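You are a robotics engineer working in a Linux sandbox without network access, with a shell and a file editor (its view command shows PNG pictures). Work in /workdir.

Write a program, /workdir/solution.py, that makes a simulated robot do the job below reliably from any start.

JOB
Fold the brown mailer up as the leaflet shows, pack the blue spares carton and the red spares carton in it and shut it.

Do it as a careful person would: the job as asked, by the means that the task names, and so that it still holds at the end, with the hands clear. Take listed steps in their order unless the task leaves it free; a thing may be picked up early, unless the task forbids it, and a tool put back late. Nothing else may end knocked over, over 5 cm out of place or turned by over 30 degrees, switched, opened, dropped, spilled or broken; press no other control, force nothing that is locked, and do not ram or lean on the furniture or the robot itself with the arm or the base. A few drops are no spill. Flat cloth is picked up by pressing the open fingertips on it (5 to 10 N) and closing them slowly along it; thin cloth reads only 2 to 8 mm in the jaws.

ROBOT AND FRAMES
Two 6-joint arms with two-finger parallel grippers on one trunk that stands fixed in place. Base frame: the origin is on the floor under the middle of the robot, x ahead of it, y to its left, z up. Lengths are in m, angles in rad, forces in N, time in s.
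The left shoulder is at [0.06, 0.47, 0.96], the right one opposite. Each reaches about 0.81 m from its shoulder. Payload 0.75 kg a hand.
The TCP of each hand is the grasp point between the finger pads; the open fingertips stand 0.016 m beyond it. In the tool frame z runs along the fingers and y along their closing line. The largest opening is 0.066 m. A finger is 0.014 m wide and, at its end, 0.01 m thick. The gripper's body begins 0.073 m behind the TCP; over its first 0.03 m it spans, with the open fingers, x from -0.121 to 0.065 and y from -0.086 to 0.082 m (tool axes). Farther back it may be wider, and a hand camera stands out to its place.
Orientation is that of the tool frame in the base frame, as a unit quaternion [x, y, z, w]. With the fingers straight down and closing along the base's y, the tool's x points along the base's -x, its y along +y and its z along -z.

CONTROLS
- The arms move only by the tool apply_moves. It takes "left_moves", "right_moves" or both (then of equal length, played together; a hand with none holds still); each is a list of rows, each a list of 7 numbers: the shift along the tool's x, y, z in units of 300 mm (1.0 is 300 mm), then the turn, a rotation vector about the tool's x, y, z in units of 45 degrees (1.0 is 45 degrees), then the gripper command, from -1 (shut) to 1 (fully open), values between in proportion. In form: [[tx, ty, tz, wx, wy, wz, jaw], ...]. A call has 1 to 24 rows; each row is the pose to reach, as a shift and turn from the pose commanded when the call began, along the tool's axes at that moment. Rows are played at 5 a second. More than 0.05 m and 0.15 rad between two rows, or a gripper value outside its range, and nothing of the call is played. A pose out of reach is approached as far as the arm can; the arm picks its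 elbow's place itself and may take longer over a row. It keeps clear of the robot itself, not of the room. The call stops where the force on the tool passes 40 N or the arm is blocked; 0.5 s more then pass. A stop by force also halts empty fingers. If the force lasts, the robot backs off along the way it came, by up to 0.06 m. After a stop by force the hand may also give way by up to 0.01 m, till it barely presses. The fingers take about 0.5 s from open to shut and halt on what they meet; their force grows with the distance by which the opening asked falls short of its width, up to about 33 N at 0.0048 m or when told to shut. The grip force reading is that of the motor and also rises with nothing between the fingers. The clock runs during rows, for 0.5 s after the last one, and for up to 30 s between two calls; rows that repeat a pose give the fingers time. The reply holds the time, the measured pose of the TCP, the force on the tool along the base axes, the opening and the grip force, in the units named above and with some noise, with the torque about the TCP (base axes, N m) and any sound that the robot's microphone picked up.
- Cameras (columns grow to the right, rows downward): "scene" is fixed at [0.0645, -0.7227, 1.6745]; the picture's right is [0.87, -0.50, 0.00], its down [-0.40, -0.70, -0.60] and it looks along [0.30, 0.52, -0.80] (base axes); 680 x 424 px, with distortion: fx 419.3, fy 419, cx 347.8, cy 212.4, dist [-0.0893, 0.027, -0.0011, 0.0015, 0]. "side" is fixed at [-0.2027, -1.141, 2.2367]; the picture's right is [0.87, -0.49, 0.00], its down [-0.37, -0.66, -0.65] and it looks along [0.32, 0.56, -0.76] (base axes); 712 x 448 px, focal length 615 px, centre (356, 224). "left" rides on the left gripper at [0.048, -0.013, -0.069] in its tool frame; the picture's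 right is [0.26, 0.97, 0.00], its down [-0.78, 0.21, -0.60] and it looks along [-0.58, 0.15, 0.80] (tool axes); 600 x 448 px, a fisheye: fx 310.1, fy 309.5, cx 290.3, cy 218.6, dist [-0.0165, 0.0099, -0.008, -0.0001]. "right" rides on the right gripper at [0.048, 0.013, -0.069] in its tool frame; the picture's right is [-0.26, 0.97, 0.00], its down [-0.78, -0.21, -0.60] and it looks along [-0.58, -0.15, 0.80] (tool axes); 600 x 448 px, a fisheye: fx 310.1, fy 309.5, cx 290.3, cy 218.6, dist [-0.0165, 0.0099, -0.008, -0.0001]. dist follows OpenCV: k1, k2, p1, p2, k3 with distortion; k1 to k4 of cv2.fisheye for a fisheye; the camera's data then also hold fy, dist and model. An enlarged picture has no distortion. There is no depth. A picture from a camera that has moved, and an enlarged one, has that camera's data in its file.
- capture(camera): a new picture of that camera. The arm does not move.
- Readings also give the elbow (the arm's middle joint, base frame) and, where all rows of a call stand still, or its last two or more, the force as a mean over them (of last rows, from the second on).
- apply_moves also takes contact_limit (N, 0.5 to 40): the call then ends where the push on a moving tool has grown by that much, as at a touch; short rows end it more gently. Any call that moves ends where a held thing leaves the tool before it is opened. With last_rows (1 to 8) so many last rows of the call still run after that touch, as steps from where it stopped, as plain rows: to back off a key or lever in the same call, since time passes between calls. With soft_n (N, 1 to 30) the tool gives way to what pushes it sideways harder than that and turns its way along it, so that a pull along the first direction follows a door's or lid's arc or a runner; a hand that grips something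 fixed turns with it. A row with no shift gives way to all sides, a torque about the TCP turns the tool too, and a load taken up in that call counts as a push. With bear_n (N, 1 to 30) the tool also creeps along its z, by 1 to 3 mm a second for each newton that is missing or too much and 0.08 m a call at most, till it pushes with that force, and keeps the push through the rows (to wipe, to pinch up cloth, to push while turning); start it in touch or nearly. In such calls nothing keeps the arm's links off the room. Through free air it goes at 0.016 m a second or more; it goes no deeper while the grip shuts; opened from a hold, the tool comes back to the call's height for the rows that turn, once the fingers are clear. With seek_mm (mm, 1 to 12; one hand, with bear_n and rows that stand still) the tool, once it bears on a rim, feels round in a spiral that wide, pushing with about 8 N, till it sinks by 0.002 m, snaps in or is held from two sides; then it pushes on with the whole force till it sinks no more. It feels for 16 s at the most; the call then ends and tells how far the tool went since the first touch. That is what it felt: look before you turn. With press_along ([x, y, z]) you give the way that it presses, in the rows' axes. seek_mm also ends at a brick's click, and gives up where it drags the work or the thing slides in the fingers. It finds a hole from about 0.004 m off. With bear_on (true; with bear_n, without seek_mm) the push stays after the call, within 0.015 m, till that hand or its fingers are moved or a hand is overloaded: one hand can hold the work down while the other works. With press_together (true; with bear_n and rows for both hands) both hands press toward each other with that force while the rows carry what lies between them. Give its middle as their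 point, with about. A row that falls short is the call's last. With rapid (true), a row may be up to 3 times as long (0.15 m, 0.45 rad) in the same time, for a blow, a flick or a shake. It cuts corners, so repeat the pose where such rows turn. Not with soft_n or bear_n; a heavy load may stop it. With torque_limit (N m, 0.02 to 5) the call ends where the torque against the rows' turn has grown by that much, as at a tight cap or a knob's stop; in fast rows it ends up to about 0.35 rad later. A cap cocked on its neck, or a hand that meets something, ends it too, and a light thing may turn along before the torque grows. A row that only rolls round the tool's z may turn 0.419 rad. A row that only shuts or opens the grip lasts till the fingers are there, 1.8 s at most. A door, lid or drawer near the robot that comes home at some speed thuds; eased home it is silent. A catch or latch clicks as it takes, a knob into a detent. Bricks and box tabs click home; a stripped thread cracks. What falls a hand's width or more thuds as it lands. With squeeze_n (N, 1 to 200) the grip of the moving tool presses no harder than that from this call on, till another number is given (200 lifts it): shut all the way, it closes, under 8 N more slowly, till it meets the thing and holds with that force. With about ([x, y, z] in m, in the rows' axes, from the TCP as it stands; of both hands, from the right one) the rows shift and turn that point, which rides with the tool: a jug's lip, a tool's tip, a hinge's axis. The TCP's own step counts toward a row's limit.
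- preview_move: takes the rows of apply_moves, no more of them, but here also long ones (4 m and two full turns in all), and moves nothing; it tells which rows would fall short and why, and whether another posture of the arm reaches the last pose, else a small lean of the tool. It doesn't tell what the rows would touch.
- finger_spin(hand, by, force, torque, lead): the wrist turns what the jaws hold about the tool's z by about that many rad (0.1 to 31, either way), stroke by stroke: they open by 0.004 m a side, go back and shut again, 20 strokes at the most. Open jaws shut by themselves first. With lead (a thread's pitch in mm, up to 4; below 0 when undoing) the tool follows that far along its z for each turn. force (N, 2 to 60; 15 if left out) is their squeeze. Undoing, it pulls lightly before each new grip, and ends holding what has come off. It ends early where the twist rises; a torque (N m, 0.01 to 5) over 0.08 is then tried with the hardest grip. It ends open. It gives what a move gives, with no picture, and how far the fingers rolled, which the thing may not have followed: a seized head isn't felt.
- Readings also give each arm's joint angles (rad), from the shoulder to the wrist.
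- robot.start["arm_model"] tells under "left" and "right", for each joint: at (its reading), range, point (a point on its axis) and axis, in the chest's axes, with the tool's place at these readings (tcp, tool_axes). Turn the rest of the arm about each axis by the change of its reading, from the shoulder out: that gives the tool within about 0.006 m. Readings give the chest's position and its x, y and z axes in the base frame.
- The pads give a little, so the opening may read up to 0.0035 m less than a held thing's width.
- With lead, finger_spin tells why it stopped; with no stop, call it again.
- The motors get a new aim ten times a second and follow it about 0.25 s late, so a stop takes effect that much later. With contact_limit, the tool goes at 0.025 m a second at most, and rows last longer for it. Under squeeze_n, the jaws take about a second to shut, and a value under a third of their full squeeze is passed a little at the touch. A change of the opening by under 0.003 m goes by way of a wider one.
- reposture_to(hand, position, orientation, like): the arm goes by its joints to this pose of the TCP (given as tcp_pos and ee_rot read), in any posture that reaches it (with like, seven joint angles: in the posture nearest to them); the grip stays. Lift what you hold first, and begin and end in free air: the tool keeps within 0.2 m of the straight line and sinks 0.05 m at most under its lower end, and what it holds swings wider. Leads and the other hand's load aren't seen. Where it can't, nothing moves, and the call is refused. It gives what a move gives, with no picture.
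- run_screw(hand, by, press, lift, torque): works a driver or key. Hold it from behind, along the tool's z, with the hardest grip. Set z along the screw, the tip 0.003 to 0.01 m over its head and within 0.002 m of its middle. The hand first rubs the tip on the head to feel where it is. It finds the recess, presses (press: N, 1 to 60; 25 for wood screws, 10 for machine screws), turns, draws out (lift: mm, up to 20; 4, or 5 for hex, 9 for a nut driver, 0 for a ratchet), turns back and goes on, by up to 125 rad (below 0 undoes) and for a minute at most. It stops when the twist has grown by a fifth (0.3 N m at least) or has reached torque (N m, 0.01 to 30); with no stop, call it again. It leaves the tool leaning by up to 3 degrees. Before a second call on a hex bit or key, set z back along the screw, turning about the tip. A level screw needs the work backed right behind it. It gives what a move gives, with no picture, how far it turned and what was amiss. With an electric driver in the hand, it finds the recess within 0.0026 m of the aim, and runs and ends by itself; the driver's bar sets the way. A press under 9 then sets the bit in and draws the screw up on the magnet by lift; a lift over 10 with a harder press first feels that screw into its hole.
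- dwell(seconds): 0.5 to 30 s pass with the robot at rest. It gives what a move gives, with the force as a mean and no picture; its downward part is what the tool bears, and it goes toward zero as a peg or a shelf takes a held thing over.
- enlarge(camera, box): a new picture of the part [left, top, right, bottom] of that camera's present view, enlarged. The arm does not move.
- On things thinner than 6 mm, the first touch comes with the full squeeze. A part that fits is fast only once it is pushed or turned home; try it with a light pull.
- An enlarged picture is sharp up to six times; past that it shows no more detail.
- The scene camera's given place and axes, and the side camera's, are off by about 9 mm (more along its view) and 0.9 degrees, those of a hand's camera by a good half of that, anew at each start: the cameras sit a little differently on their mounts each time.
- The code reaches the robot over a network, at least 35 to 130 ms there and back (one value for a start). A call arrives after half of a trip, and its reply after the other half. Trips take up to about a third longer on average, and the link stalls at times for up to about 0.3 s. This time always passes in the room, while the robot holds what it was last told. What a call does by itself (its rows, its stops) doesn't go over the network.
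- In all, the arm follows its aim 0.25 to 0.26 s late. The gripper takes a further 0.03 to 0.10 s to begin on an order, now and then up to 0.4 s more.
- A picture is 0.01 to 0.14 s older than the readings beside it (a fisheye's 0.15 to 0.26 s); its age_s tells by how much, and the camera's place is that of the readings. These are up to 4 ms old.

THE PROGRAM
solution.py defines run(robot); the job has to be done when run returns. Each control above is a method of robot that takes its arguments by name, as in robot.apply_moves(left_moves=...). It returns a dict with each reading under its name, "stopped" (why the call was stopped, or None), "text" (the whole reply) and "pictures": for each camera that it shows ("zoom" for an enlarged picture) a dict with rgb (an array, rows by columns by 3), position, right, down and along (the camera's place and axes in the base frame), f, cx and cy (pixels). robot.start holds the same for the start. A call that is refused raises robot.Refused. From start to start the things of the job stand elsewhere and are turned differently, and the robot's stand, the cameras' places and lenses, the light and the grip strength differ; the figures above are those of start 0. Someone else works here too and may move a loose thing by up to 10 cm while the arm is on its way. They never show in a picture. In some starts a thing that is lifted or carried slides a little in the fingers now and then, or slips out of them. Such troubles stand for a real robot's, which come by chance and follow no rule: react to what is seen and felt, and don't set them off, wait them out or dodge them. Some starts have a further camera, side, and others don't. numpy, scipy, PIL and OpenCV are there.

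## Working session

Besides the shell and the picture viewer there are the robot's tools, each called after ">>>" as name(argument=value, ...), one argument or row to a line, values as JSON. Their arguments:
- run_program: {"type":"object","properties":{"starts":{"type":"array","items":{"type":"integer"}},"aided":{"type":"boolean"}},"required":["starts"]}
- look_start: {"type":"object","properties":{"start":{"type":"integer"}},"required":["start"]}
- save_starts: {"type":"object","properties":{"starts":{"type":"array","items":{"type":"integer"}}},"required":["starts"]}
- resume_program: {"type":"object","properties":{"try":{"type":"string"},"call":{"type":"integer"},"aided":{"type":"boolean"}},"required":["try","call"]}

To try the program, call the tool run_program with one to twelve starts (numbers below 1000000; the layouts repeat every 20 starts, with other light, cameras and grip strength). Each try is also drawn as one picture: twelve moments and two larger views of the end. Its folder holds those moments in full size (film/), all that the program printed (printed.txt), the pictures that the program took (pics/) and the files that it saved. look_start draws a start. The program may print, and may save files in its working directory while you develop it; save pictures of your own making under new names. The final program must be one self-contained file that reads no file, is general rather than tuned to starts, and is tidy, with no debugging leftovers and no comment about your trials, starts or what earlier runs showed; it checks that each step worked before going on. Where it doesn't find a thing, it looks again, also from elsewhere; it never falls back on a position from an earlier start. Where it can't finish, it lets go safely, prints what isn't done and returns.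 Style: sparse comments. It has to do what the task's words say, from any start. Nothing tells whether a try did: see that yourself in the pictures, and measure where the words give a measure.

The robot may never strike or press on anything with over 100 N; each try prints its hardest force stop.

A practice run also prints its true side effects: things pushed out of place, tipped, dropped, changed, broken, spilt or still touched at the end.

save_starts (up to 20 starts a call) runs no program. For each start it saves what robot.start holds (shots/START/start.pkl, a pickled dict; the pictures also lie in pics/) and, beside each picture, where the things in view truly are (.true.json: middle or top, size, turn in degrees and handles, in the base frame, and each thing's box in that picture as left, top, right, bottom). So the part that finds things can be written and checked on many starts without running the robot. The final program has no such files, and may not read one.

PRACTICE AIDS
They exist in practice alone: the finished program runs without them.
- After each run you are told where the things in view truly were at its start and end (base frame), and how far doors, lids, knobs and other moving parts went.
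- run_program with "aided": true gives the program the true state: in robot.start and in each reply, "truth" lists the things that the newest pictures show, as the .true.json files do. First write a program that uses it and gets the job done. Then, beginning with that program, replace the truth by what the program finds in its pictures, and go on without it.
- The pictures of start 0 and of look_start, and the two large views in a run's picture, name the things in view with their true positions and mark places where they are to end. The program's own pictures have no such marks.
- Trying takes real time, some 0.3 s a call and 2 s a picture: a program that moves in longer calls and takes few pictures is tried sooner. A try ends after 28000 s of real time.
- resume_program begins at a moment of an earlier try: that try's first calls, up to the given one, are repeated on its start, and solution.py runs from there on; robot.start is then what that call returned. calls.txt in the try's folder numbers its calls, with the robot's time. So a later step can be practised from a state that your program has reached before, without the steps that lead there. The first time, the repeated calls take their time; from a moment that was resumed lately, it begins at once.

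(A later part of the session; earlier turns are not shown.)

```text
truly, parts that move: brown mailer left outer wall turns from 90 (shut) to 0 (open) degrees: -0 at the start, -0.1 to 90.6 on the way, 89.6 at the end; brown mailer left wall top turns from 90 (shut) to 0 (open) degrees: -0 at the start, -0.4 to 91.9 on the way, 80.7 at the end; brown mailer left back ear turns from 90 (shut) to 0 (open) degrees: 0 at the start, -21.9 to 165.3 on the way, 89.5 at the end; brown mailer left front ear turns from 90 (shut) to 0 (open) degrees: -0 at the start, -27.9 to 165.5 on the way, 89.4 at the end; brown mailer left inner wall turns from 90 (shut) to 0 (open) degrees: -0 at the start, -0 to 108.3 on the way, 98.5 at the end; brown mailer back wall turns from 90 (shut) to 0 (open) degrees: -0 at the start, -0 to 145.9 on the way, 90.9 at the end; brown mailer front wall turns from 90 (shut) to 0 (open) degrees: 0 at the start, 0 to 146.8 on the way, 89.4 at the end; brown mailer left lid wing turns from 90 (shut) to 0 (open) degrees: 0 at the start, 0 to 172 on the way, 100 at the end
The mailer is folded, packed and shut.

start 711: the program ran to its end; ended at 982 s after 339 calls; force stops 0; side effects: none; picture: runs/083_start711/film.png
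truly, at the start (base frame, m): brown mailer middle [0.382, 0.07, 0.741], turned -108.0 degrees; blue spares carton middle [0.423, -0.163, 0.748], turned -91.0 degrees; brown mailer inside top [0.385, 0.069, 0.743], turned -108.0 degrees; red spares carton middle [0.667, -0.187, 0.748], turned 58.0 degrees; brown mailer front wall middle [0.306, 0.095, 0.741], turned to 0.0 degrees (shut 90.0, open 0.0); wing jig middle [0.539, -0.67, 0.763], turned -90.0 degrees; brown mailer right front ear middle [0.271, -0.012, 0.741], turned to -0.0 degrees (shut 90.0, open 0.0); brown mailer right outer wall middle [0.343, -0.046, 0.741], turned to -0.0 degrees (shut 90.0, open 0.0); brown mailer left front ear middle [0.342, 0.201, 0.741], turned to -0.0 degrees (shut 90.0, open 0.0); brown mailer right wall top middle [0.333, -0.077, 0.741], turned to -0.0 degrees (shut 90.0, open 0.0); brown mailer left outer wall middle [0.42, 0.186, 0.741], turned to -0.0 degrees (shut 90.0, open 0.0); brown mailer back wall middle [0.458, 0.045, 0.741], turned to -0.0 degrees (shut 90.0, open 0.0); brown mailer right inner wall middle [0.323, -0.107, 0.741], turned to -0.0 degrees (shut 90.0, open 0.0); brown mailer right back ear middle [0.422, -0.062, 0.741], turned to 0.0 degrees (shut 90.0, open 0.0); brown mailer left wall top middle [0.43, 0.217, 0.741], turned to -0.0 degrees (shut 90.0, open 0.0); brown mailer left back ear middle [0.492, 0.152, 0.741], turned to 0.0 degrees (shut 90.0, open 0.0)
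truly, at the end (base frame, m): brown mailer middle [0.372, 0.074, 0.741], turned -90.0 degrees; blue spares carton middle [0.36, 0.107, 0.751], turned -1.0 degrees; brown mailer inside top [0.376, 0.074, 0.743], turned -90.0 degrees; red spares carton middle [0.362, 0.038, 0.751], turned 1.0 degrees; brown mailer left wall top middle [0.372, 0.165, 0.8], turned to 80.0 degrees (shut 90.0, open 0.0); brown mailer right wall top middle [0.373, -0.016, 0.8], turned to 82.7 degrees (shut 90.0, open 0.0); brown mailer left outer wall middle [0.372, 0.168, 0.771], turned to 89.6 degrees (shut 90.0, open 0.0); brown mailer left front ear middle [0.342, 0.164, 0.769], turned to 89.4 degrees (shut 90.0, open 0.0); brown mailer right outer wall middle [0.373, -0.019, 0.771], turned to 89.6 degrees (shut 90.0, open 0.0); brown mailer left inner wall middle [0.372, 0.161, 0.773], turned to 99.2 degrees (shut 90.0, open 0.0); brown mailer right front ear middle [0.343, -0.016, 0.769], turned to 89.4 degrees (shut 90.0, open 0.0); brown mailer left lid wing middle [0.373, 0.153, 0.776], turned to 100.0 degrees (shut 90.0, open 0.0); brown mailer right inner wall middle [0.373, -0.012, 0.772], turned to 96.5 degrees (shut 90.0, open 0.0); brown mailer right lid wing middle [0.374, -0.003, 0.777], turned to 103.3 degrees (shut 90.0, open 0.0); brown mailer left back ear middle [0.4, 0.165, 0.769], turned to 89.5 degrees (shut 90.0, open 0.0); brown mailer right back ear middle [0.401, -0.016, 0.769], turned to 89.5 degrees (shut 90.0, open 0.0)
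truly, parts that move: brown mailer front wall turns from 90 (shut) to 0 (open) degrees: 0 at the start, 0 to 147.6 on the way, 89.1 at the end; brown mailer right front ear turns from 90 (shut) to 0 (open) degrees: -0 at the start, -30.4 to 170.3 on the way, 89.4 at the end; brown mailer right outer wall turns from 90 (shut) to 0 (open) degrees: -0 at the start, -0.8 to 90.7 on the way, 89.6 at the end; brown mailer left front ear turns from 90 (shut) to 0 (open) degrees: -0 at the start, -30.4 to 167.4 on the way, 89.4 at the end; brown mailer right wall top turns from 90 (shut) to 0 (open) degrees: -0 at the start, -0.4 to 91.5 on the way, 82.7 at the end; brown mailer left outer wall turns from 90 (shut) to 0 (open) degrees: -0 at the start, -0.1 to 90.7 on the way, 89.6 at the end; brown mailer back wall turns from 90 (shut) to 0 (open) degrees: -0 at the start, -0 to 145.3 on the way, 91.3 at the end; brown mailer right inner wall turns from 90 (shut) to 0 (open) degrees: -0 at the start, -0 to 102.4 on the way, 96.5 at the end
The mailer is folded, packed and shut.
```

```bash
cd /workdir; cat dev/ends.py | head -20; python3 dev/ends.py 083; ls runs/083_start703/film; ls runs/083_start703/pics | tail -30 | tr '\n' ' '
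```

```text
import sys,glob,cv2,numpy as np,os
T=[]
for d in sorted(glob.glob('/workdir/runs/%s_*'%sys.argv[1])):
    row=[]
    for s in('left','right'):
        f=sorted(glob.glob(d+'/pics/*_%s.png'%s),key=lambda p:int(os.path.basename(p).split('_')[0]))[-1]
        im=cv2.imread(f)[110:340,190:420].copy(); row.append(im)
    im=np.hstack(row); cv2.putText(im,d[-3:],(5,20),0,.7,(0,0,255),2); T.append(im)
while len(T)%3: T.append(np.zeros_like(T[0]))
cv2.imwrite('/workdir/v/m.png',np.vstack([np.hstack(T[k:k+3]) for k in range(0,len(T),3)]))
00_0s.png
01_46s.png
02_73s.png
03_110s.png
04_165s.png
05_239s.png
06_302s.png
07_424s.png
08_598s.png
09_783s.png
10_874s.png
11_980s.png
338_right.json 338_right.png 346_left.json 346_left.png 347_right.json 347_right.png 350_left.json 350_left.png 360_left.json 360_left.png 363_left.json 363_left.png 364_right.json 364_right.png 367_right.json 367_right.png 376_left.json 376_left.png 384_left.json 384_left.png 394_left.json 394_left.png 395_right.json 395_right.png 398_right.json 398_right.png 408_left.json 408_left.png 409_right.json 409_right.png 
```

View /workdir/v/m.png

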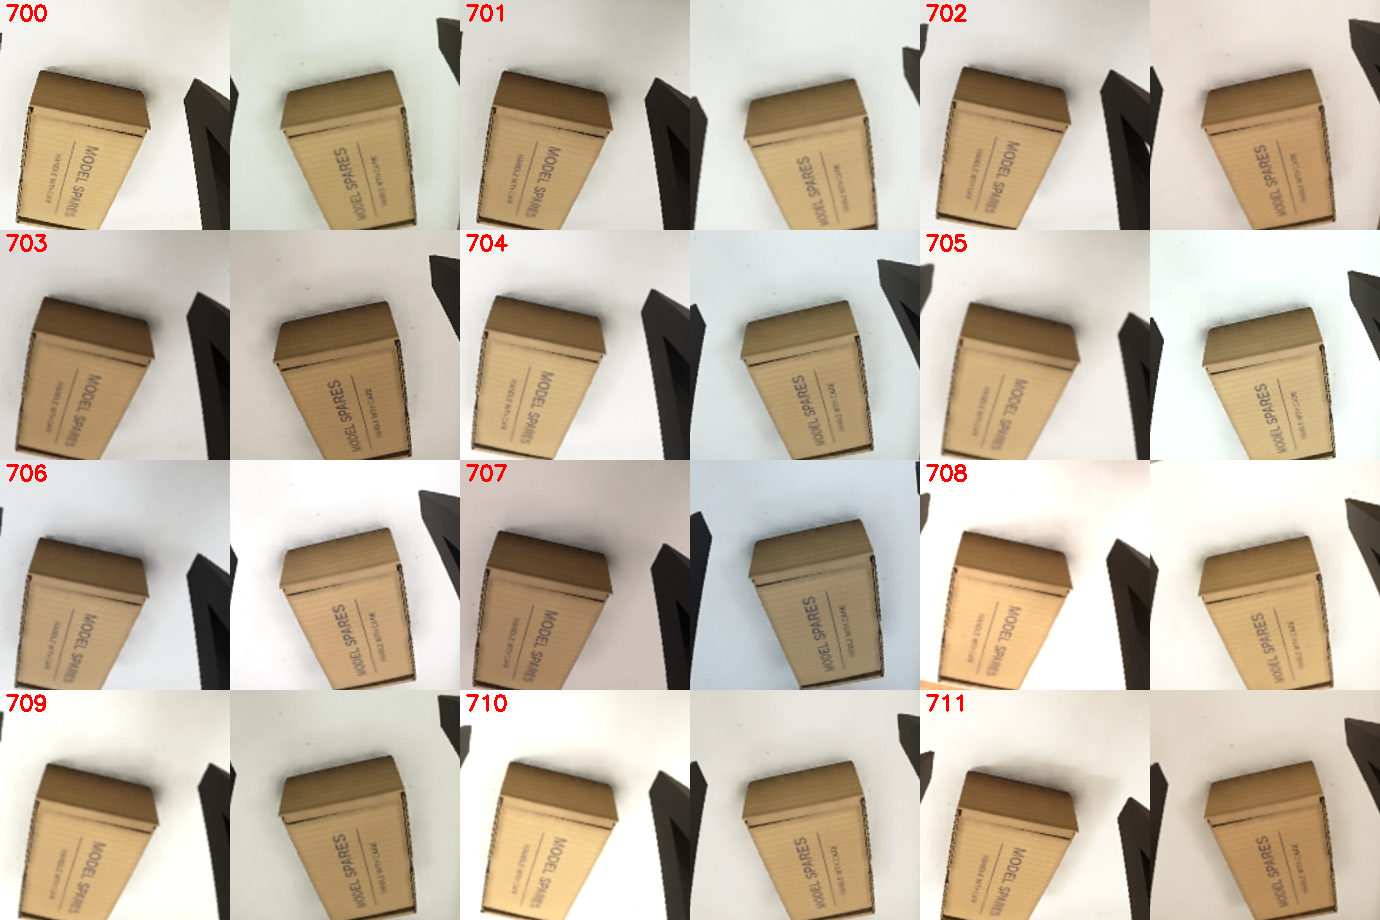

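```bash
cd /workdir; python3 - <<'E'
import cv2,numpy as np
ims=[cv2.imread('runs/083_start703/pics/%s.png'%n) for n in ('347_right','363_left','364_right')]
cv2.imwrite('v/m.png',np.hstack([cv2.resize(i,(500,373)) for i in ims]))
E
awk 'length>150{print FILENAME": "FNR": "length}' solution.py; cmp solution.py final_083.py && echo same; for s in 700 701; do grep -n -i "stop" runs/083_start$s/calls.txt runs/083_start$s/printed.txt | head -3; done
```

```text
solution.py: 527: 170
same
```

View /workdir/v/m.png

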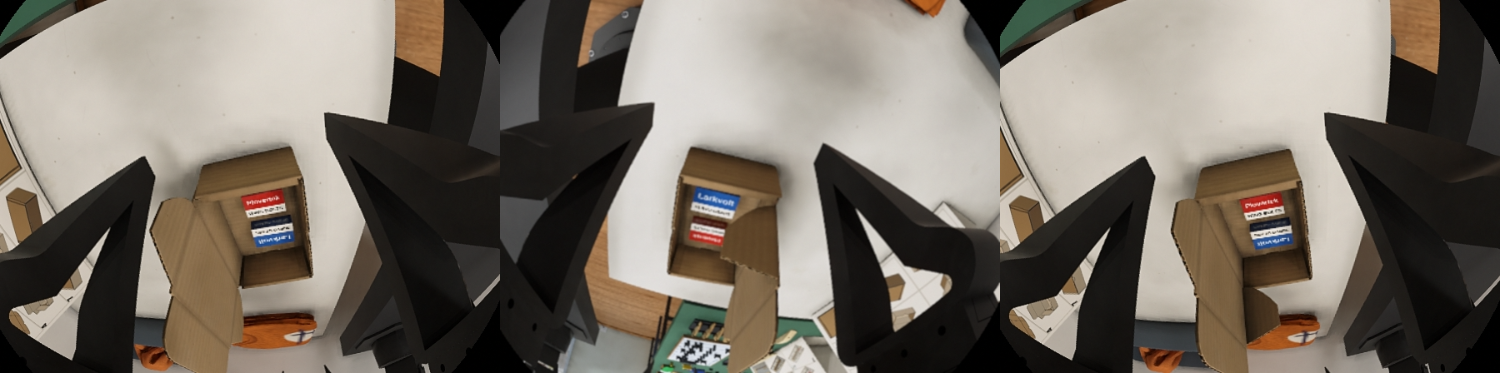

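>>> run_program(
  starts=[712,713,714,715,716,717,718,719,726,728,734,737],
)

```text
start 712: the program ran to its end; ended at 1021 s after 353 calls; force stops 0; side effects: none; picture: runs/084_start712/film.png
truly, at the start (base frame, m): brown mailer middle [0.404, 0.206, 0.741], turned -94.0 degrees; blue spares carton middle [0.524, -0.104, 0.748], turned -101.0 degrees; brown mailer inside top [0.408, 0.206, 0.743], turned -94.0 degrees; red spares carton middle [0.569, 0.0, 0.748], turned 134.0 degrees; wing jig middle [0.539, -0.62, 0.763], turned -90.0 degrees; brown mailer left outer wall middle [0.413, 0.329, 0.741], turned to -0.0 degrees (shut 90.0, open 0.0); brown mailer left wall top middle [0.415, 0.361, 0.741], turned to -0.0 degrees (shut 90.0, open 0.0); brown mailer left back ear middle [0.491, 0.313, 0.741], turned to 0.0 degrees (shut 90.0, open 0.0); brown mailer left front ear middle [0.333, 0.324, 0.741], turned to -0.0 degrees (shut 90.0, open 0.0); brown mailer left inner wall middle [0.418, 0.392, 0.741], turned to -0.0 degrees (shut 90.0, open 0.0); brown mailer back wall middle [0.485, 0.201, 0.741], turned to -0.0 degrees (shut 90.0, open 0.0); brown mailer front wall middle [0.324, 0.212, 0.741], turned to 0.0 degrees (shut 90.0, open 0.0); brown mailer left lid wing middle [0.571, 0.298, 0.741], turned to 0.0 degrees (shut 90.0, open 0.0); brown mailer lid middle [0.563, 0.195, 0.741], turned to -0.0 degrees (shut 90.0, open 0.0); brown mailer right outer wall middle [0.395, 0.084, 0.741], turned to -0.0 degrees (shut 90.0, open 0.0); brown mailer right back ear middle [0.475, 0.089, 0.741], turned to 0.0 degrees (shut 90.0, open 0.0)
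truly, at the end (base frame, m): brown mailer middle [0.365, 0.053, 0.741], turned -89.0 degrees; blue spares carton middle [0.351, 0.088, 0.751], turned -179.0 degrees; brown mailer right wall top middle [0.367, -0.037, 0.8], turned to 85.2 degrees (shut 90.0, open 0.0); brown mailer left wall top middle [0.362, 0.143, 0.8], turned to 83.3 degrees (shut 90.0, open 0.0); brown mailer right outer wall middle [0.367, -0.04, 0.771], turned to 89.5 degrees (shut 90.0, open 0.0); brown mailer left outer wall middle [0.362, 0.147, 0.771], turned to 89.6 degrees (shut 90.0, open 0.0); brown mailer left front ear middle [0.333, 0.143, 0.769], turned to 89.4 degrees (shut 90.0, open 0.0); brown mailer right front ear middle [0.338, -0.038, 0.769], turned to 89.4 degrees (shut 90.0, open 0.0); brown mailer right inner wall middle [0.367, -0.033, 0.772], turned to 94.1 degrees (shut 90.0, open 0.0); brown mailer left inner wall middle [0.362, 0.14, 0.772], turned to 96.0 degrees (shut 90.0, open 0.0); brown mailer left lid wing middle [0.364, 0.131, 0.776], turned to 100.1 degrees (shut 90.0, open 0.0); brown mailer right lid wing middle [0.368, -0.024, 0.777], turned to 103.3 degrees (shut 90.0, open 0.0); brown mailer left back ear middle [0.391, 0.144, 0.769], turned to 89.5 degrees (shut 90.0, open 0.0); brown mailer lid middle [0.365, 0.053, 0.797], turned to 91.3 degrees (shut 90.0, open 0.0); brown mailer front wall middle [0.313, 0.052, 0.77], turned to 89.1 degrees (shut 90.0, open 0.0); brown mailer tuck flap middle [0.316, 0.052, 0.769], turned to 88.2 degrees (shut 90.0, open 0.0)
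truly, parts that move: brown mailer left outer wall turns from 90 (shut) to 0 (open) degrees: -0 at the start, -0 to 90.7 on the way, 89.6 at the end; brown mailer left wall top turns from 90 (shut) to 0 (open) degrees: -0 at the start, -0.3 to 93.4 on the way, 83.3 at the end; brown mailer left back ear turns from 90 (shut) to 0 (open) degrees: 0 at the start, -24.9 to 164.7 on the way, 89.5 at the end; brown mailer left front ear turns from 90 (shut) to 0 (open) degrees: -0 at the start, -32.4 to 168 on the way, 89.4 at the end; brown mailer left inner wall turns from 90 (shut) to 0 (open) degrees: -0 at the start, -0 to 96.6 on the way, 96 at the end; brown mailer back wall turns from 90 (shut) to 0 (open) degrees: -0 at the start, -0 to 146.9 on the way, 91.3 at the end; brown mailer front wall turns from 90 (shut) to 0 (open) degrees: 0 at the start, 0 to 148 on the way, 89.1 at the end; brown mailer left lid wing turns from 90 (shut) to 0 (open) degrees: 0 at the start, 0 to 172 on the way, 100.1 at the end
The mailer is folded, packed and shut.

start 713: the program ran to its end; ended at 1045 s after 368 calls; force stops 0; side effects: none; picture: runs/084_start713/film.png
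truly, at the start (base frame, m): brown mailer middle [0.317, 0.032, 0.741], turned -78.0 degrees; blue spares carton middle [0.61, -0.041, 0.748], turned 20.0 degrees; brown mailer inside top [0.32, 0.033, 0.743], turned -78.0 degrees; red spares carton middle [0.58, -0.141, 0.748], turned -134.0 degrees; brown mailer back wall middle [0.395, 0.049, 0.741], turned to -0.0 degrees (shut 90.0, open 0.0); brown mailer left back ear middle [0.37, 0.158, 0.741], turned to 0.0 degrees (shut 90.0, open 0.0); brown mailer left outer wall middle [0.291, 0.152, 0.741], turned to -0.0 degrees (shut 90.0, open 0.0); brown mailer right inner wall middle [0.355, -0.15, 0.741], turned to -0.0 degrees (shut 90.0, open 0.0); brown mailer right wall top middle [0.349, -0.12, 0.741], turned to -0.0 degrees (shut 90.0, open 0.0); brown mailer left wall top middle [0.284, 0.183, 0.741], turned to -0.0 degrees (shut 90.0, open 0.0); brown mailer front wall middle [0.238, 0.015, 0.741], turned to 0.0 degrees (shut 90.0, open 0.0); brown mailer left front ear middle [0.216, 0.125, 0.741], turned to -0.0 degrees (shut 90.0, open 0.0); brown mailer right outer wall middle [0.342, -0.088, 0.741], turned to -0.0 degrees (shut 90.0, open 0.0); brown mailer left lid wing middle [0.451, 0.166, 0.741], turned to 0.0 degrees (shut 90.0, open 0.0); brown mailer lid middle [0.472, 0.065, 0.741], turned to -0.0 degrees (shut 90.0, open 0.0); brown mailer left inner wall middle [0.278, 0.214, 0.741], turned to -0.0 degrees (shut 90.0, open 0.0)
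truly, at the end (base frame, m): brown mailer middle [0.369, 0.065, 0.741], turned -86.0 degrees; blue spares carton middle [0.358, 0.032, 0.751], turned 4.0 degrees; brown mailer inside top [0.373, 0.065, 0.743], turned -86.0 degrees; red spares carton middle [0.355, 0.097, 0.751], turned -176.0 degrees; brown mailer left wall top middle [0.363, 0.155, 0.8], turned to 79.6 degrees (shut 90.0, open 0.0); brown mailer right wall top middle [0.375, -0.025, 0.8], turned to 81.3 degrees (shut 90.0, open 0.0); brown mailer left outer wall middle [0.363, 0.158, 0.771], turned to 89.6 degrees (shut 90.0, open 0.0); brown mailer left front ear middle [0.334, 0.153, 0.769], turned to 89.4 degrees (shut 90.0, open 0.0); brown mailer left inner wall middle [0.364, 0.151, 0.773], turned to 99.5 degrees (shut 90.0, open 0.0); brown mailer right outer wall middle [0.375, -0.028, 0.771], turned to 89.6 degrees (shut 90.0, open 0.0); brown mailer left lid wing middle [0.365, 0.143, 0.776], turned to 100.0 degrees (shut 90.0, open 0.0); brown mailer right front ear middle [0.345, -0.027, 0.769], turned to 89.5 degrees (shut 90.0, open 0.0); brown mailer right inner wall middle [0.374, -0.021, 0.772], turned to 97.9 degrees (shut 90.0, open 0.0); brown mailer right lid wing middle [0.375, -0.012, 0.777], turned to 103.3 degrees (shut 90.0, open 0.0); brown mailer left back ear middle [0.392, 0.157, 0.769], turned to 89.5 degrees (shut 90.0, open 0.0); brown mailer right back ear middle [0.403, -0.023, 0.769], turned to 89.5 degrees (shut 90.0, open 0.0)
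truly, parts that move: brown mailer back wall turns from 90 (shut) to 0 (open) degrees: -0 at the start, -0 to 144 on the way, 91.3 at the end; brown mailer left back ear turns from 90 (shut) to 0 (open) degrees: 0 at the start, -17.1 to 163.6 on the way, 89.5 at the end; brown mailer left outer wall turns from 90 (shut) to 0 (open) degrees: -0 at the start, -0 to 90.7 on the way, 89.6 at the end; brown mailer right inner wall turns from 90 (shut) to 0 (open) degrees: -0 at the start, -1.1 to 101.7 on the way, 97.9 at the end; brown mailer right wall top turns from 90 (shut) to 0 (open) degrees: -0 at the start, -1.5 to 89.1 on the way, 81.3 at the end; brown mailer left wall top turns from 90 (shut) to 0 (open) degrees: -0 at the start, -1.3 to 79.7 on the way, 79.6 at the end; brown mailer front wall turns from 90 (shut) to 0 (open) degrees: 0 at the start, 0 to 146.8 on the way, 89 at the end; brown mailer left front ear turns from 90 (shut) to 0 (open) degrees: -0 at the start, -27.9 to 168 on the way, 89.4 at the end
The mailer is folded, packed and shut.

start 714: the program ran to its end; ended at 1070 s after 371 calls; force stops 0; side effects: none; picture: runs/084_start714/film.png
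truly, at the start (base frame, m): brown mailer middle [0.394, 0.075, 0.741], turned 57.0 degrees; blue spares carton middle [0.564, -0.021, 0.748], turned 117.0 degrees; brown mailer inside top [0.39, 0.077, 0.743], turned 57.0 degrees; red spares carton middle [0.545, -0.152, 0.748], turned 12.0 degrees; fifth rib middle [0.459, -0.373, 0.762], turned 0.0 degrees; third rib middle [0.491, -0.369, 0.762], turned 0.0 degrees; brown mailer left front ear middle [0.399, -0.063, 0.741], turned to -0.0 degrees (shut 90.0, open 0.0); seventh rib middle [0.523, -0.377, 0.762], turned 0.0 degrees; brown mailer left inner wall middle [0.292, -0.081, 0.741], turned to 0.0 degrees (shut 90.0, open 0.0); brown mailer left wall top middle [0.309, -0.055, 0.741], turned to -0.0 degrees (shut 90.0, open 0.0); first rib middle [0.555, -0.365, 0.762], turned 0.0 degrees; brown mailer left outer wall middle [0.327, -0.028, 0.741], turned to -0.0 degrees (shut 90.0, open 0.0); brown mailer back wall middle [0.326, 0.119, 0.741], turned to -0.0 degrees (shut 90.0, open 0.0); brown mailer lid middle [0.26, 0.162, 0.741], turned to -0.0 degrees (shut 90.0, open 0.0); rib holder middle [0.555, -0.38, 0.749], turned 0.0 degrees; brown mailer left lid wing middle [0.204, 0.076, 0.741], turned to 0.0 degrees (shut 90.0, open 0.0)
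truly, at the end (base frame, m): brown mailer middle [0.371, 0.073, 0.741], turned -89.0 degrees; blue spares carton middle [0.36, 0.039, 0.751], turned 1.0 degrees; brown mailer inside top [0.375, 0.073, 0.743], turned -89.0 degrees; red spares carton middle [0.359, 0.105, 0.751], turned 1.0 degrees; brown mailer left wall top middle [0.369, 0.163, 0.8], turned to 80.0 degrees (shut 90.0, open 0.0); brown mailer right wall top middle [0.372, -0.017, 0.8], turned to 80.5 degrees (shut 90.0, open 0.0); brown mailer left outer wall middle [0.368, 0.167, 0.771], turned to 89.6 degrees (shut 90.0, open 0.0); brown mailer left front ear middle [0.339, 0.163, 0.769], turned to 89.5 degrees (shut 90.0, open 0.0); brown mailer right outer wall middle [0.373, -0.02, 0.771], turned to 89.6 degrees (shut 90.0, open 0.0); brown mailer left inner wall middle [0.369, 0.159, 0.773], turned to 99.2 degrees (shut 90.0, open 0.0); brown mailer left lid wing middle [0.37, 0.151, 0.776], turned to 100.0 degrees (shut 90.0, open 0.0); brown mailer right front ear middle [0.343, -0.018, 0.769], turned to 89.5 degrees (shut 90.0, open 0.0); brown mailer right inner wall middle [0.372, -0.013, 0.772], turned to 98.6 degrees (shut 90.0, open 0.0); brown mailer right lid wing middle [0.373, -0.004, 0.777], turned to 103.3 degrees (shut 90.0, open 0.0); brown mailer left back ear middle [0.397, 0.164, 0.769], turned to 89.5 degrees (shut 90.0, open 0.0); brown mailer right back ear middle [0.401, -0.016, 0.769], turned to 89.5 degrees (shut 90.0, open 0.0)
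truly, parts that move: brown mailer left front ear turns from 90 (shut) to 0 (open) degrees: -0 at the start, -27.9 to 167.1 on the way, 89.5 at the end; brown mailer left inner wall turns from 90 (shut) to 0 (open) degrees: 0 at the start, 0 to 102.1 on the way, 99.2 at the end; brown mailer left wall top turns from 90 (shut) to 0 (open) degrees: -0 at the start, -0.5 to 89.2 on the way, 80 at the end; brown mailer left outer wall turns from 90 (shut) to 0 (open) degrees: -0 at the start, -0 to 90.7 on the way, 89.6 at the end; brown mailer back wall turns from 90 (shut) to 0 (open) degrees: -0 at the start, -0 to 144.5 on the way, 91.3 at the end; brown mailer lid turns from 90 (shut) to 0 (open) degrees: -0 at the start, -0.1 to 91.4 on the way, 91.4 at the end; brown mailer left lid wing turns from 90 (shut) to 0 (open) degrees: 0 at the start, 0 to 172 on the way, 100 at the end; brown mailer right lid wing turns from 90 (shut) to 0 (open) degrees: 0 at the start, 0 to 172 on the way, 103.3 at the end
The mailer is folded, packed and shut.

start 715: the program ran to its end; ended at 1060 s after 366 calls; force stops 1, the hardest at 40 N; side effects: none; picture: runs/084_start715/film.png
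truly, at the start (base frame, m): brown mailer middle [0.354, 0.132, 0.741], turned -119.0 degrees; blue spares carton middle [0.46, -0.1, 0.748], turned -68.0 degrees; brown mailer inside top [0.357, 0.13, 0.743], turned -119.0 degrees; red spares carton middle [0.611, -0.093, 0.748], turned -158.0 degrees; brown mailer left outer wall middle [0.412, 0.239, 0.741], turned to -0.0 degrees (shut 90.0, open 0.0); brown mailer left wall top middle [0.428, 0.268, 0.741], turned to -0.0 degrees (shut 90.0, open 0.0); brown mailer left back ear middle [0.477, 0.193, 0.741], turned to 0.0 degrees (shut 90.0, open 0.0); brown mailer left front ear middle [0.338, 0.269, 0.741], turned to -0.0 degrees (shut 90.0, open 0.0); brown mailer left inner wall middle [0.443, 0.295, 0.741], turned to -0.0 degrees (shut 90.0, open 0.0); brown mailer back wall middle [0.424, 0.093, 0.741], turned to -0.0 degrees (shut 90.0, open 0.0); brown mailer front wall middle [0.283, 0.17, 0.741], turned to 0.0 degrees (shut 90.0, open 0.0); brown mailer left lid wing middle [0.543, 0.146, 0.741], turned to 0.0 degrees (shut 90.0, open 0.0); brown mailer lid middle [0.494, 0.055, 0.741], turned to -0.0 degrees (shut 90.0, open 0.0); wing jig middle [0.539, -0.57, 0.763], turned -90.0 degrees; brown mailer right outer wall middle [0.295, 0.024, 0.741], turned to -0.0 degrees (shut 90.0, open 0.0); brown mailer right back ear middle [0.369, -0.005, 0.741], turned to 0.0 degrees (shut 90.0, open 0.0)
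truly, at the end (base frame, m): brown mailer middle [0.365, 0.06, 0.741], turned -88.0 degrees; blue spares carton middle [0.352, 0.093, 0.751], turned -178.0 degrees; brown mailer inside top [0.369, 0.061, 0.743], turned -88.0 degrees; red spares carton middle [0.356, 0.027, 0.751], turned -178.0 degrees; brown mailer left wall top middle [0.362, 0.151, 0.8], turned to 80.9 degrees (shut 90.0, open 0.0); brown mailer right wall top middle [0.369, -0.03, 0.8], turned to 79.3 degrees (shut 90.0, open 0.0); brown mailer left outer wall middle [0.362, 0.154, 0.771], turned to 89.6 degrees (shut 90.0, open 0.0); brown mailer right outer wall middle [0.369, -0.033, 0.771], turned to 89.6 degrees (shut 90.0, open 0.0); brown mailer left front ear middle [0.333, 0.149, 0.769], turned to 89.4 degrees (shut 90.0, open 0.0); brown mailer right front ear middle [0.339, -0.031, 0.769], turned to 89.5 degrees (shut 90.0, open 0.0); brown mailer left inner wall middle [0.362, 0.147, 0.772], turned to 98.3 degrees (shut 90.0, open 0.0); brown mailer right inner wall middle [0.368, -0.026, 0.773], turned to 99.9 degrees (shut 90.0, open 0.0); brown mailer left lid wing middle [0.363, 0.139, 0.776], turned to 99.8 degrees (shut 90.0, open 0.0); brown mailer right lid wing middle [0.369, -0.017, 0.777], turned to 103.3 degrees (shut 90.0, open 0.0); brown mailer right back ear middle [0.397, -0.029, 0.769], turned to 89.5 degrees (shut 90.0, open 0.0); brown mailer left back ear middle [0.39, 0.152, 0.769], turned to 89.5 degrees (shut 90.0, open 0.0)
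truly, parts that move: brown mailer left outer wall turns from 90 (shut) to 0 (open) degrees: -0 at the start, -0 to 90.7 on the way, 89.6 at the end; brown mailer left wall top turns from 90 (shut) to 0 (open) degrees: -0 at the start, -1.3 to 88.1 on the way, 80.9 at the end; brown mailer left back ear turns from 90 (shut) to 0 (open) degrees: 0 at the start, -17.9 to 167.8 on the way, 89.5 at the end; brown mailer left front ear turns from 90 (shut) to 0 (open) degrees: -0 at the start, -43.4 to 169.7 on the way, 89.4 at the end; brown mailer left inner wall turns from 90 (shut) to 0 (open) degrees: -0 at the start, -0.9 to 109.9 on the way, 98.3 at the end; brown mailer back wall turns from 90 (shut) to 0 (open) degrees: -0 at the start, -0 to 144.3 on the way, 91.3 at the end; brown mailer front wall turns from 90 (shut) to 0 (open) degrees: 0 at the start, 0 to 150.6 on the way, 89.1 at the end; brown mailer left lid wing turns from 90 (shut) to 0 (open) degrees: 0 at the start, 0 to 172 on the way, 99.8 at the end
The mailer is folded, packed and shut.

start 716: the program ran to its end; ended at 995 s after 353 calls; force stops 0; side effects: none; picture: runs/084_start716/film.png
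truly, at the start (base frame, m): brown mailer middle [0.316, 0.06, 0.741], turned -82.0 degrees; blue spares carton middle [0.68, -0.157, 0.748], turned -30.0 degrees; brown mailer inside top [0.32, 0.061, 0.743], turned -82.0 degrees; red spares carton middle [0.618, -0.053, 0.748], turned 175.0 degrees; brown mailer back wall middle [0.395, 0.072, 0.741], turned to -0.0 degrees (shut 90.0, open 0.0); brown mailer left outer wall middle [0.298, 0.181, 0.741], turned to -0.0 degrees (shut 90.0, open 0.0); brown mailer left back ear middle [0.377, 0.183, 0.741], turned to 0.0 degrees (shut 90.0, open 0.0); brown mailer front wall middle [0.236, 0.048, 0.741], turned to 0.0 degrees (shut 90.0, open 0.0); brown mailer left wall top middle [0.293, 0.213, 0.741], turned to -0.0 degrees (shut 90.0, open 0.0); brown mailer left front ear middle [0.221, 0.16, 0.741], turned to -0.0 degrees (shut 90.0, open 0.0); brown mailer lid middle [0.473, 0.083, 0.741], turned to -0.0 degrees (shut 90.0, open 0.0); brown mailer left inner wall middle [0.288, 0.244, 0.741], turned to -0.0 degrees (shut 90.0, open 0.0); brown mailer left lid wing middle [0.459, 0.185, 0.741], turned to 0.0 degrees (shut 90.0, open 0.0); brown mailer right back ear middle [0.41, -0.04, 0.741], turned to 0.0 degrees (shut 90.0, open 0.0); brown mailer right outer wall middle [0.333, -0.061, 0.741], turned to -0.0 degrees (shut 90.0, open 0.0); brown mailer right front ear middle [0.254, -0.063, 0.741], turned to -0.0 degrees (shut 90.0, open 0.0)
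truly, at the end (base frame, m): brown mailer middle [0.366, 0.069, 0.741], turned -91.0 degrees; blue spares carton middle [0.354, 0.102, 0.751], turned -1.0 degrees; brown mailer inside top [0.37, 0.069, 0.743], turned -91.0 degrees; red spares carton middle [0.351, 0.035, 0.751], turned 179.0 degrees; brown mailer left wall top middle [0.368, 0.159, 0.8], turned to 85.2 degrees (shut 90.0, open 0.0); brown mailer right wall top middle [0.365, -0.021, 0.8], turned to 81.6 degrees (shut 90.0, open 0.0); brown mailer left outer wall middle [0.368, 0.163, 0.771], turned to 89.5 degrees (shut 90.0, open 0.0); brown mailer right outer wall middle [0.365, -0.024, 0.771], turned to 89.6 degrees (shut 90.0, open 0.0); brown mailer left front ear middle [0.338, 0.16, 0.769], turned to 89.4 degrees (shut 90.0, open 0.0); brown mailer left inner wall middle [0.368, 0.155, 0.772], turned to 94.1 degrees (shut 90.0, open 0.0); brown mailer right inner wall middle [0.365, -0.017, 0.772], turned to 97.6 degrees (shut 90.0, open 0.0); brown mailer left lid wing middle [0.368, 0.147, 0.776], turned to 99.9 degrees (shut 90.0, open 0.0); brown mailer right lid wing middle [0.366, -0.008, 0.777], turned to 103.3 degrees (shut 90.0, open 0.0); brown mailer left back ear middle [0.396, 0.159, 0.769], turned to 89.5 degrees (shut 90.0, open 0.0); brown mailer right back ear middle [0.394, -0.021, 0.769], turned to 89.5 degrees (shut 90.0, open 0.0); brown mailer lid middle [0.367, 0.069, 0.797], turned to 91.4 degrees (shut 90.0, open 0.0)
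truly, parts that move: brown mailer back wall turns from 90 (shut) to 0 (open) degrees: -0 at the start, -0 to 146 on the way, 91.3 at the end; brown mailer left outer wall turns from 90 (shut) to 0 (open) degrees: -0 at the start, -0.1 to 90.7 on the way, 89.5 at the end; brown mailer left back ear turns from 90 (shut) to 0 (open) degrees: 0 at the start, -22.3 to 166.1 on the way, 89.5 at the end; brown mailer front wall turns from 90 (shut) to 0 (open) degrees: 0 at the start, 0 to 147 on the way, 89.1 at the end; brown mailer left wall top turns from 90 (shut) to 0 (open) degrees: -0 at the start, -0.4 to 95.7 on the way, 85.2 at the end; brown mailer left front ear turns from 90 (shut) to 0 (open) degrees: -0 at the start, -27.9 to 167.6 on the way, 89.4 at the end; brown mailer lid turns from 90 (shut) to 0 (open) degrees: -0 at the start, -0.8 to 91.4 on the way, 91.4 at the end; brown mailer left inner wall turns from 90 (shut) to 0 (open) degrees: -0 at the start, -0 to 102 on the way, 94.1 at the end
The mailer is folded, packed and shut.

start 717: the program ran to its end; ended at 1116 s after 388 calls; force stops 0; side effects: none; picture: runs/084_start717/film.png
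truly, at the start (base frame, m): brown mailer middle [0.37, 0.008, 0.741], turned 47.0 degrees; blue spares carton middle [0.591, -0.102, 0.748], turned -75.0 degrees; brown mailer inside top [0.368, 0.011, 0.743], turned 47.0 degrees; red spares carton middle [0.666, -0.18, 0.748], turned 34.0 degrees; brown mailer right lid wing middle [0.324, 0.192, 0.741], turned to 0.0 degrees (shut 90.0, open 0.0); brown mailer right back ear middle [0.389, 0.144, 0.741], turned to 0.0 degrees (shut 90.0, open 0.0); brown mailer lid middle [0.254, 0.117, 0.741], turned to -0.0 degrees (shut 90.0, open 0.0); brown mailer back wall middle [0.311, 0.063, 0.741], turned to -0.0 degrees (shut 90.0, open 0.0); brown mailer tuck flap middle [0.199, 0.168, 0.741], turned to -0.0 degrees (shut 90.0, open 0.0); brown mailer right outer wall middle [0.454, 0.098, 0.741], turned to -0.0 degrees (shut 90.0, open 0.0); brown mailer right wall top middle [0.476, 0.121, 0.741], turned to -0.0 degrees (shut 90.0, open 0.0); brown mailer left lid wing middle [0.183, 0.041, 0.741], turned to 0.0 degrees (shut 90.0, open 0.0); brown mailer right inner wall middle [0.497, 0.144, 0.741], turned to -0.0 degrees (shut 90.0, open 0.0); brown mailer left back ear middle [0.236, -0.02, 0.741], turned to 0.0 degrees (shut 90.0, open 0.0); brown mailer left front ear middle [0.352, -0.128, 0.741], turned to -0.0 degrees (shut 90.0, open 0.0); brown mailer right front ear middle [0.505, 0.036, 0.741], turned to -0.0 degrees (shut 90.0, open 0.0)
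truly, at the end (base frame, m): brown mailer middle [0.369, 0.062, 0.741], turned -89.0 degrees; blue spares carton middle [0.358, 0.093, 0.751], turned -180.0 degrees; brown mailer inside top [0.373, 0.062, 0.743], turned -89.0 degrees; red spares carton middle [0.362, 0.03, 0.751], turned 1.0 degrees; brown mailer right wall top middle [0.371, -0.028, 0.8], turned to 80.1 degrees (shut 90.0, open 0.0); brown mailer left wall top middle [0.367, 0.152, 0.8], turned to 83.2 degrees (shut 90.0, open 0.0); brown mailer right outer wall middle [0.371, -0.031, 0.771], turned to 89.6 degrees (shut 90.0, open 0.0); brown mailer left outer wall middle [0.367, 0.156, 0.771], turned to 89.6 degrees (shut 90.0, open 0.0); brown mailer right front ear middle [0.341, -0.029, 0.769], turned to 89.4 degrees (shut 90.0, open 0.0); brown mailer right inner wall middle [0.37, -0.024, 0.772], turned to 99.1 degrees (shut 90.0, open 0.0); brown mailer left front ear middle [0.338, 0.152, 0.769], turned to 89.4 degrees (shut 90.0, open 0.0); brown mailer left inner wall middle [0.367, 0.148, 0.772], turned to 96.0 degrees (shut 90.0, open 0.0); brown mailer right lid wing middle [0.371, -0.015, 0.777], turned to 103.3 degrees (shut 90.0, open 0.0); brown mailer left lid wing middle [0.369, 0.14, 0.776], turned to 99.9 degrees (shut 90.0, open 0.0); brown mailer right back ear middle [0.399, -0.028, 0.769], turned to 89.5 degrees (shut 90.0, open 0.0); brown mailer left back ear middle [0.396, 0.153, 0.769], turned to 89.5 degrees (shut 90.0, open 0.0)
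truly, parts that move: brown mailer right lid wing turns from 90 (shut) to 0 (open) degrees: 0 at the start, 0 to 172 on the way, 103.3 at the end; brown mailer right back ear turns from 90 (shut) to 0 (open) degrees: 0 at the start, -20.9 to 162.4 on the way, 89.5 at the end; brown mailer lid turns from 90 (shut) to 0 (open) degrees: -0 at the start, -0.1 to 91.4 on the way, 91.4 at the end; brown mailer back wall turns from 90 (shut) to 0 (open) degrees: -0 at the start, -0.1 to 145.5 on the way, 91.3 at the end; brown mailer tuck flap turns from 90 (shut) to 0 (open) degrees: -0 at the start, -0.1 to 116.2 on the way, 88.1 at the end; brown mailer right outer wall turns from 90 (shut) to 0 (open) degrees: -0 at the start, -0.7 to 90.7 on the way, 89.6 at the end; brown mailer right wall top turns from 90 (shut) to 0 (open) degrees: -0 at the start, -0.5 to 92.1 on the way, 80.1 at the end; brown mailer left lid wing turns from 90 (shut) to 0 (open) degrees: 0 at the start, 0 to 172 on the way, 99.9 at the end
The mailer is folded, packed and shut.

start 718: the program ran to its end; ended at 1038 s after 352 calls; force stops 0; side effects: none; picture: runs/084_start718/film.png
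truly, at the start (base frame, m): brown mailer middle [0.386, 0.131, 0.741], turned -69.0 degrees; blue spares carton middle [0.57, -0.095, 0.748], turned 69.0 degrees; brown mailer inside top [0.39, 0.132, 0.743], turned -69.0 degrees; red spares carton middle [0.68, -0.167, 0.748], turned 50.0 degrees; brown mailer left outer wall middle [0.343, 0.246, 0.741], turned to -0.0 degrees (shut 90.0, open 0.0); brown mailer left wall top middle [0.331, 0.276, 0.741], turned to -0.0 degrees (shut 90.0, open 0.0); brown mailer left back ear middle [0.42, 0.264, 0.741], turned to 0.0 degrees (shut 90.0, open 0.0); brown mailer left front ear middle [0.272, 0.208, 0.741], turned to -0.0 degrees (shut 90.0, open 0.0); brown mailer left inner wall middle [0.32, 0.305, 0.741], turned to -0.0 degrees (shut 90.0, open 0.0); brown mailer back wall middle [0.462, 0.16, 0.741], turned to -0.0 degrees (shut 90.0, open 0.0); brown mailer front wall middle [0.311, 0.103, 0.741], turned to 0.0 degrees (shut 90.0, open 0.0); brown mailer left lid wing middle [0.499, 0.284, 0.741], turned to 0.0 degrees (shut 90.0, open 0.0); brown mailer lid middle [0.535, 0.187, 0.741], turned to -0.0 degrees (shut 90.0, open 0.0); wing jig middle [0.539, -0.67, 0.763], turned -90.0 degrees; brown mailer right outer wall middle [0.429, 0.016, 0.741], turned to -0.0 degrees (shut 90.0, open 0.0); brown mailer right back ear middle [0.5, 0.054, 0.741], turned to 0.0 degrees (shut 90.0, open 0.0)
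truly, at the end (base frame, m): brown mailer middle [0.371, 0.069, 0.741], turned -87.0 degrees; blue spares carton middle [0.359, 0.101, 0.751], turned 3.0 degrees; brown mailer inside top [0.375, 0.069, 0.743], turned -87.0 degrees; red spares carton middle [0.361, 0.036, 0.751], turned 3.0 degrees; brown mailer left wall top middle [0.367, 0.159, 0.8], turned to 81.7 degrees (shut 90.0, open 0.0); brown mailer right wall top middle [0.376, -0.021, 0.8], turned to 79.7 degrees (shut 90.0, open 0.0); brown mailer left outer wall middle [0.367, 0.162, 0.771], turned to 89.6 degrees (shut 90.0, open 0.0); brown mailer left front ear middle [0.337, 0.157, 0.769], turned to 89.4 degrees (shut 90.0, open 0.0); brown mailer left inner wall middle [0.367, 0.155, 0.772], turned to 97.5 degrees (shut 90.0, open 0.0); brown mailer right outer wall middle [0.376, -0.025, 0.771], turned to 89.6 degrees (shut 90.0, open 0.0); brown mailer left lid wing middle [0.368, 0.147, 0.776], turned to 99.9 degrees (shut 90.0, open 0.0); brown mailer right front ear middle [0.346, -0.023, 0.769], turned to 89.5 degrees (shut 90.0, open 0.0); brown mailer right inner wall middle [0.375, -0.018, 0.773], turned to 99.5 degrees (shut 90.0, open 0.0); brown mailer right lid wing middle [0.376, -0.008, 0.777], turned to 103.3 degrees (shut 90.0, open 0.0); brown mailer left back ear middle [0.395, 0.16, 0.769], turned to 89.5 degrees (shut 90.0, open 0.0); brown mailer right back ear middle [0.404, -0.02, 0.769], turned to 89.5 degrees (shut 90.0, open 0.0)
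truly, parts that move: brown mailer left outer wall turns from 90 (shut) to 0 (open) degrees: -0 at the start, -0 to 91.1 on the way, 89.6 at the end; brown mailer left wall top turns from 90 (shut) to 0 (open) degrees: -0 at the start, -0.5 to 88.2 on the way, 81.7 at the end; brown mailer left back ear turns from 90 (shut) to 0 (open) degrees: 0 at the start, -18 to 164.2 on the way, 89.5 at the end; brown mailer left front ear turns from 90 (shut) to 0 (open) degrees: -0 at the start, -27.9 to 169 on the way, 89.4 at the end; brown mailer left inner wall turns from 90 (shut) to 0 (open) degrees: -0 at the start, -0 to 102 on the way, 97.5 at the end; brown mailer back wall turns from 90 (shut) to 0 (open) degrees: -0 at the start, -0 to 144.3 on the way, 91.3 at the end; brown mailer front wall turns from 90 (shut) to 0 (open) degrees: 0 at the start, 0 to 146.7 on the way, 89.1 at the end; brown mailer left lid wing turns from 90 (shut) to 0 (open) degrees: 0 at the start, 0 to 172 on the way, 99.9 at the end
The mailer is folded, packed and shut.

start 719: the program ran to its end; ended at 1003 s after 354 calls; force stops 0; side effects: none; picture: runs/084_start719/film.png
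truly, at the start (base frame, m): brown mailer middle [0.351, 0.015, 0.741], turned -65.0 degrees; blue spares carton middle [0.625, -0.107, 0.748], turned 157.0 degrees; brown mailer inside top [0.354, 0.017, 0.743], turned -65.0 degrees; red spares carton middle [0.524, -0.144, 0.748], turned -38.0 degrees; brown mailer left outer wall middle [0.3, 0.126, 0.741], turned to -0.0 degrees (shut 90.0, open 0.0); brown mailer left back ear middle [0.376, 0.15, 0.741], turned to 0.0 degrees (shut 90.0, open 0.0); brown mailer left wall top middle [0.286, 0.156, 0.741], turned to -0.0 degrees (shut 90.0, open 0.0); brown mailer back wall middle [0.424, 0.049, 0.741], turned to -0.0 degrees (shut 90.0, open 0.0); brown mailer right inner wall middle [0.429, -0.154, 0.741], turned to -0.0 degrees (shut 90.0, open 0.0); brown mailer left front ear middle [0.232, 0.084, 0.741], turned to -0.0 degrees (shut 90.0, open 0.0); brown mailer right front ear middle [0.326, -0.12, 0.741], turned to -0.0 degrees (shut 90.0, open 0.0); brown mailer right wall top middle [0.416, -0.126, 0.741], turned to -0.0 degrees (shut 90.0, open 0.0); brown mailer front wall middle [0.278, -0.019, 0.741], turned to 0.0 degrees (shut 90.0, open 0.0); brown mailer left inner wall middle [0.273, 0.184, 0.741], turned to -0.0 degrees (shut 90.0, open 0.0); brown mailer right outer wall middle [0.402, -0.096, 0.741], turned to -0.0 degrees (shut 90.0, open 0.0); brown mailer left lid wing middle [0.453, 0.175, 0.741], turned to 0.0 degrees (shut 90.0, open 0.0)
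truly, at the end (base frame, m): brown mailer middle [0.364, 0.064, 0.741], turned -87.0 degrees; brown mailer inside top [0.368, 0.064, 0.743], turned -87.0 degrees; brown mailer right wall top middle [0.37, -0.026, 0.8], turned to 79.7 degrees (shut 90.0, open 0.0); brown mailer left wall top middle [0.359, 0.154, 0.8], turned to 78.6 degrees (shut 90.0, open 0.0); brown mailer right outer wall middle [0.37, -0.029, 0.771], turned to 89.6 degrees (shut 90.0, open 0.0); brown mailer left outer wall middle [0.359, 0.158, 0.771], turned to 89.6 degrees (shut 90.0, open 0.0); brown mailer left front ear middle [0.33, 0.153, 0.769], turned to 89.5 degrees (shut 90.0, open 0.0); brown mailer right front ear middle [0.34, -0.027, 0.769], turned to 89.5 degrees (shut 90.0, open 0.0); brown mailer right inner wall middle [0.369, -0.022, 0.773], turned to 99.4 degrees (shut 90.0, open 0.0); brown mailer left inner wall middle [0.36, 0.151, 0.773], turned to 100.5 degrees (shut 90.0, open 0.0); brown mailer left lid wing middle [0.361, 0.143, 0.776], turned to 100.0 degrees (shut 90.0, open 0.0); brown mailer right lid wing middle [0.37, -0.013, 0.777], turned to 103.3 degrees (shut 90.0, open 0.0); brown mailer right back ear middle [0.398, -0.024, 0.769], turned to 89.5 degrees (shut 90.0, open 0.0); brown mailer left back ear middle [0.388, 0.156, 0.769], turned to 89.5 degrees (shut 90.0, open 0.0); brown mailer lid middle [0.365, 0.064, 0.797], turned to 91.4 degrees (shut 90.0, open 0.0); brown mailer front wall middle [0.313, 0.061, 0.77], turned to 89.1 degrees (shut 90.0, open 0.0)
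truly, parts that move: brown mailer left outer wall turns from 90 (shut) to 0 (open) degrees: -0 at the start, -0 to 90.7 on the way, 89.6 at the end; brown mailer left back ear turns from 90 (shut) to 0 (open) degrees: 0 at the start, -17.1 to 169.6 on the way, 89.5 at the end; brown mailer left wall top turns from 90 (shut) to 0 (open) degrees: -0 at the start, -0.5 to 79.8 on the way, 78.6 at the end; brown mailer back wall turns from 90 (shut) to 0 (open) degrees: -0 at the start, -0 to 144 on the way, 91.3 at the end; brown mailer right inner wall turns from 90 (shut) to 0 (open) degrees: -0 at the start, -1.5 to 108.6 on the way, 99.4 at the end; brown mailer left front ear turns from 90 (shut) to 0 (open) degrees: -0 at the start, -28.7 to 166.4 on the way, 89.5 at the end; brown mailer right front ear turns from 90 (shut) to 0 (open) degrees: -0 at the start, -28.7 to 172 on the way, 89.5 at the end; brown mailer right wall top turns from 90 (shut) to 0 (open) degrees: -0 at the start, -0.5 to 87.4 on the way, 79.7 at the end
The mailer is folded, packed and shut.

start 726: the program ran to its end; ended at 1112 s after 378 calls; force stops 0; side effects: none; picture: runs/084_start726/film.png
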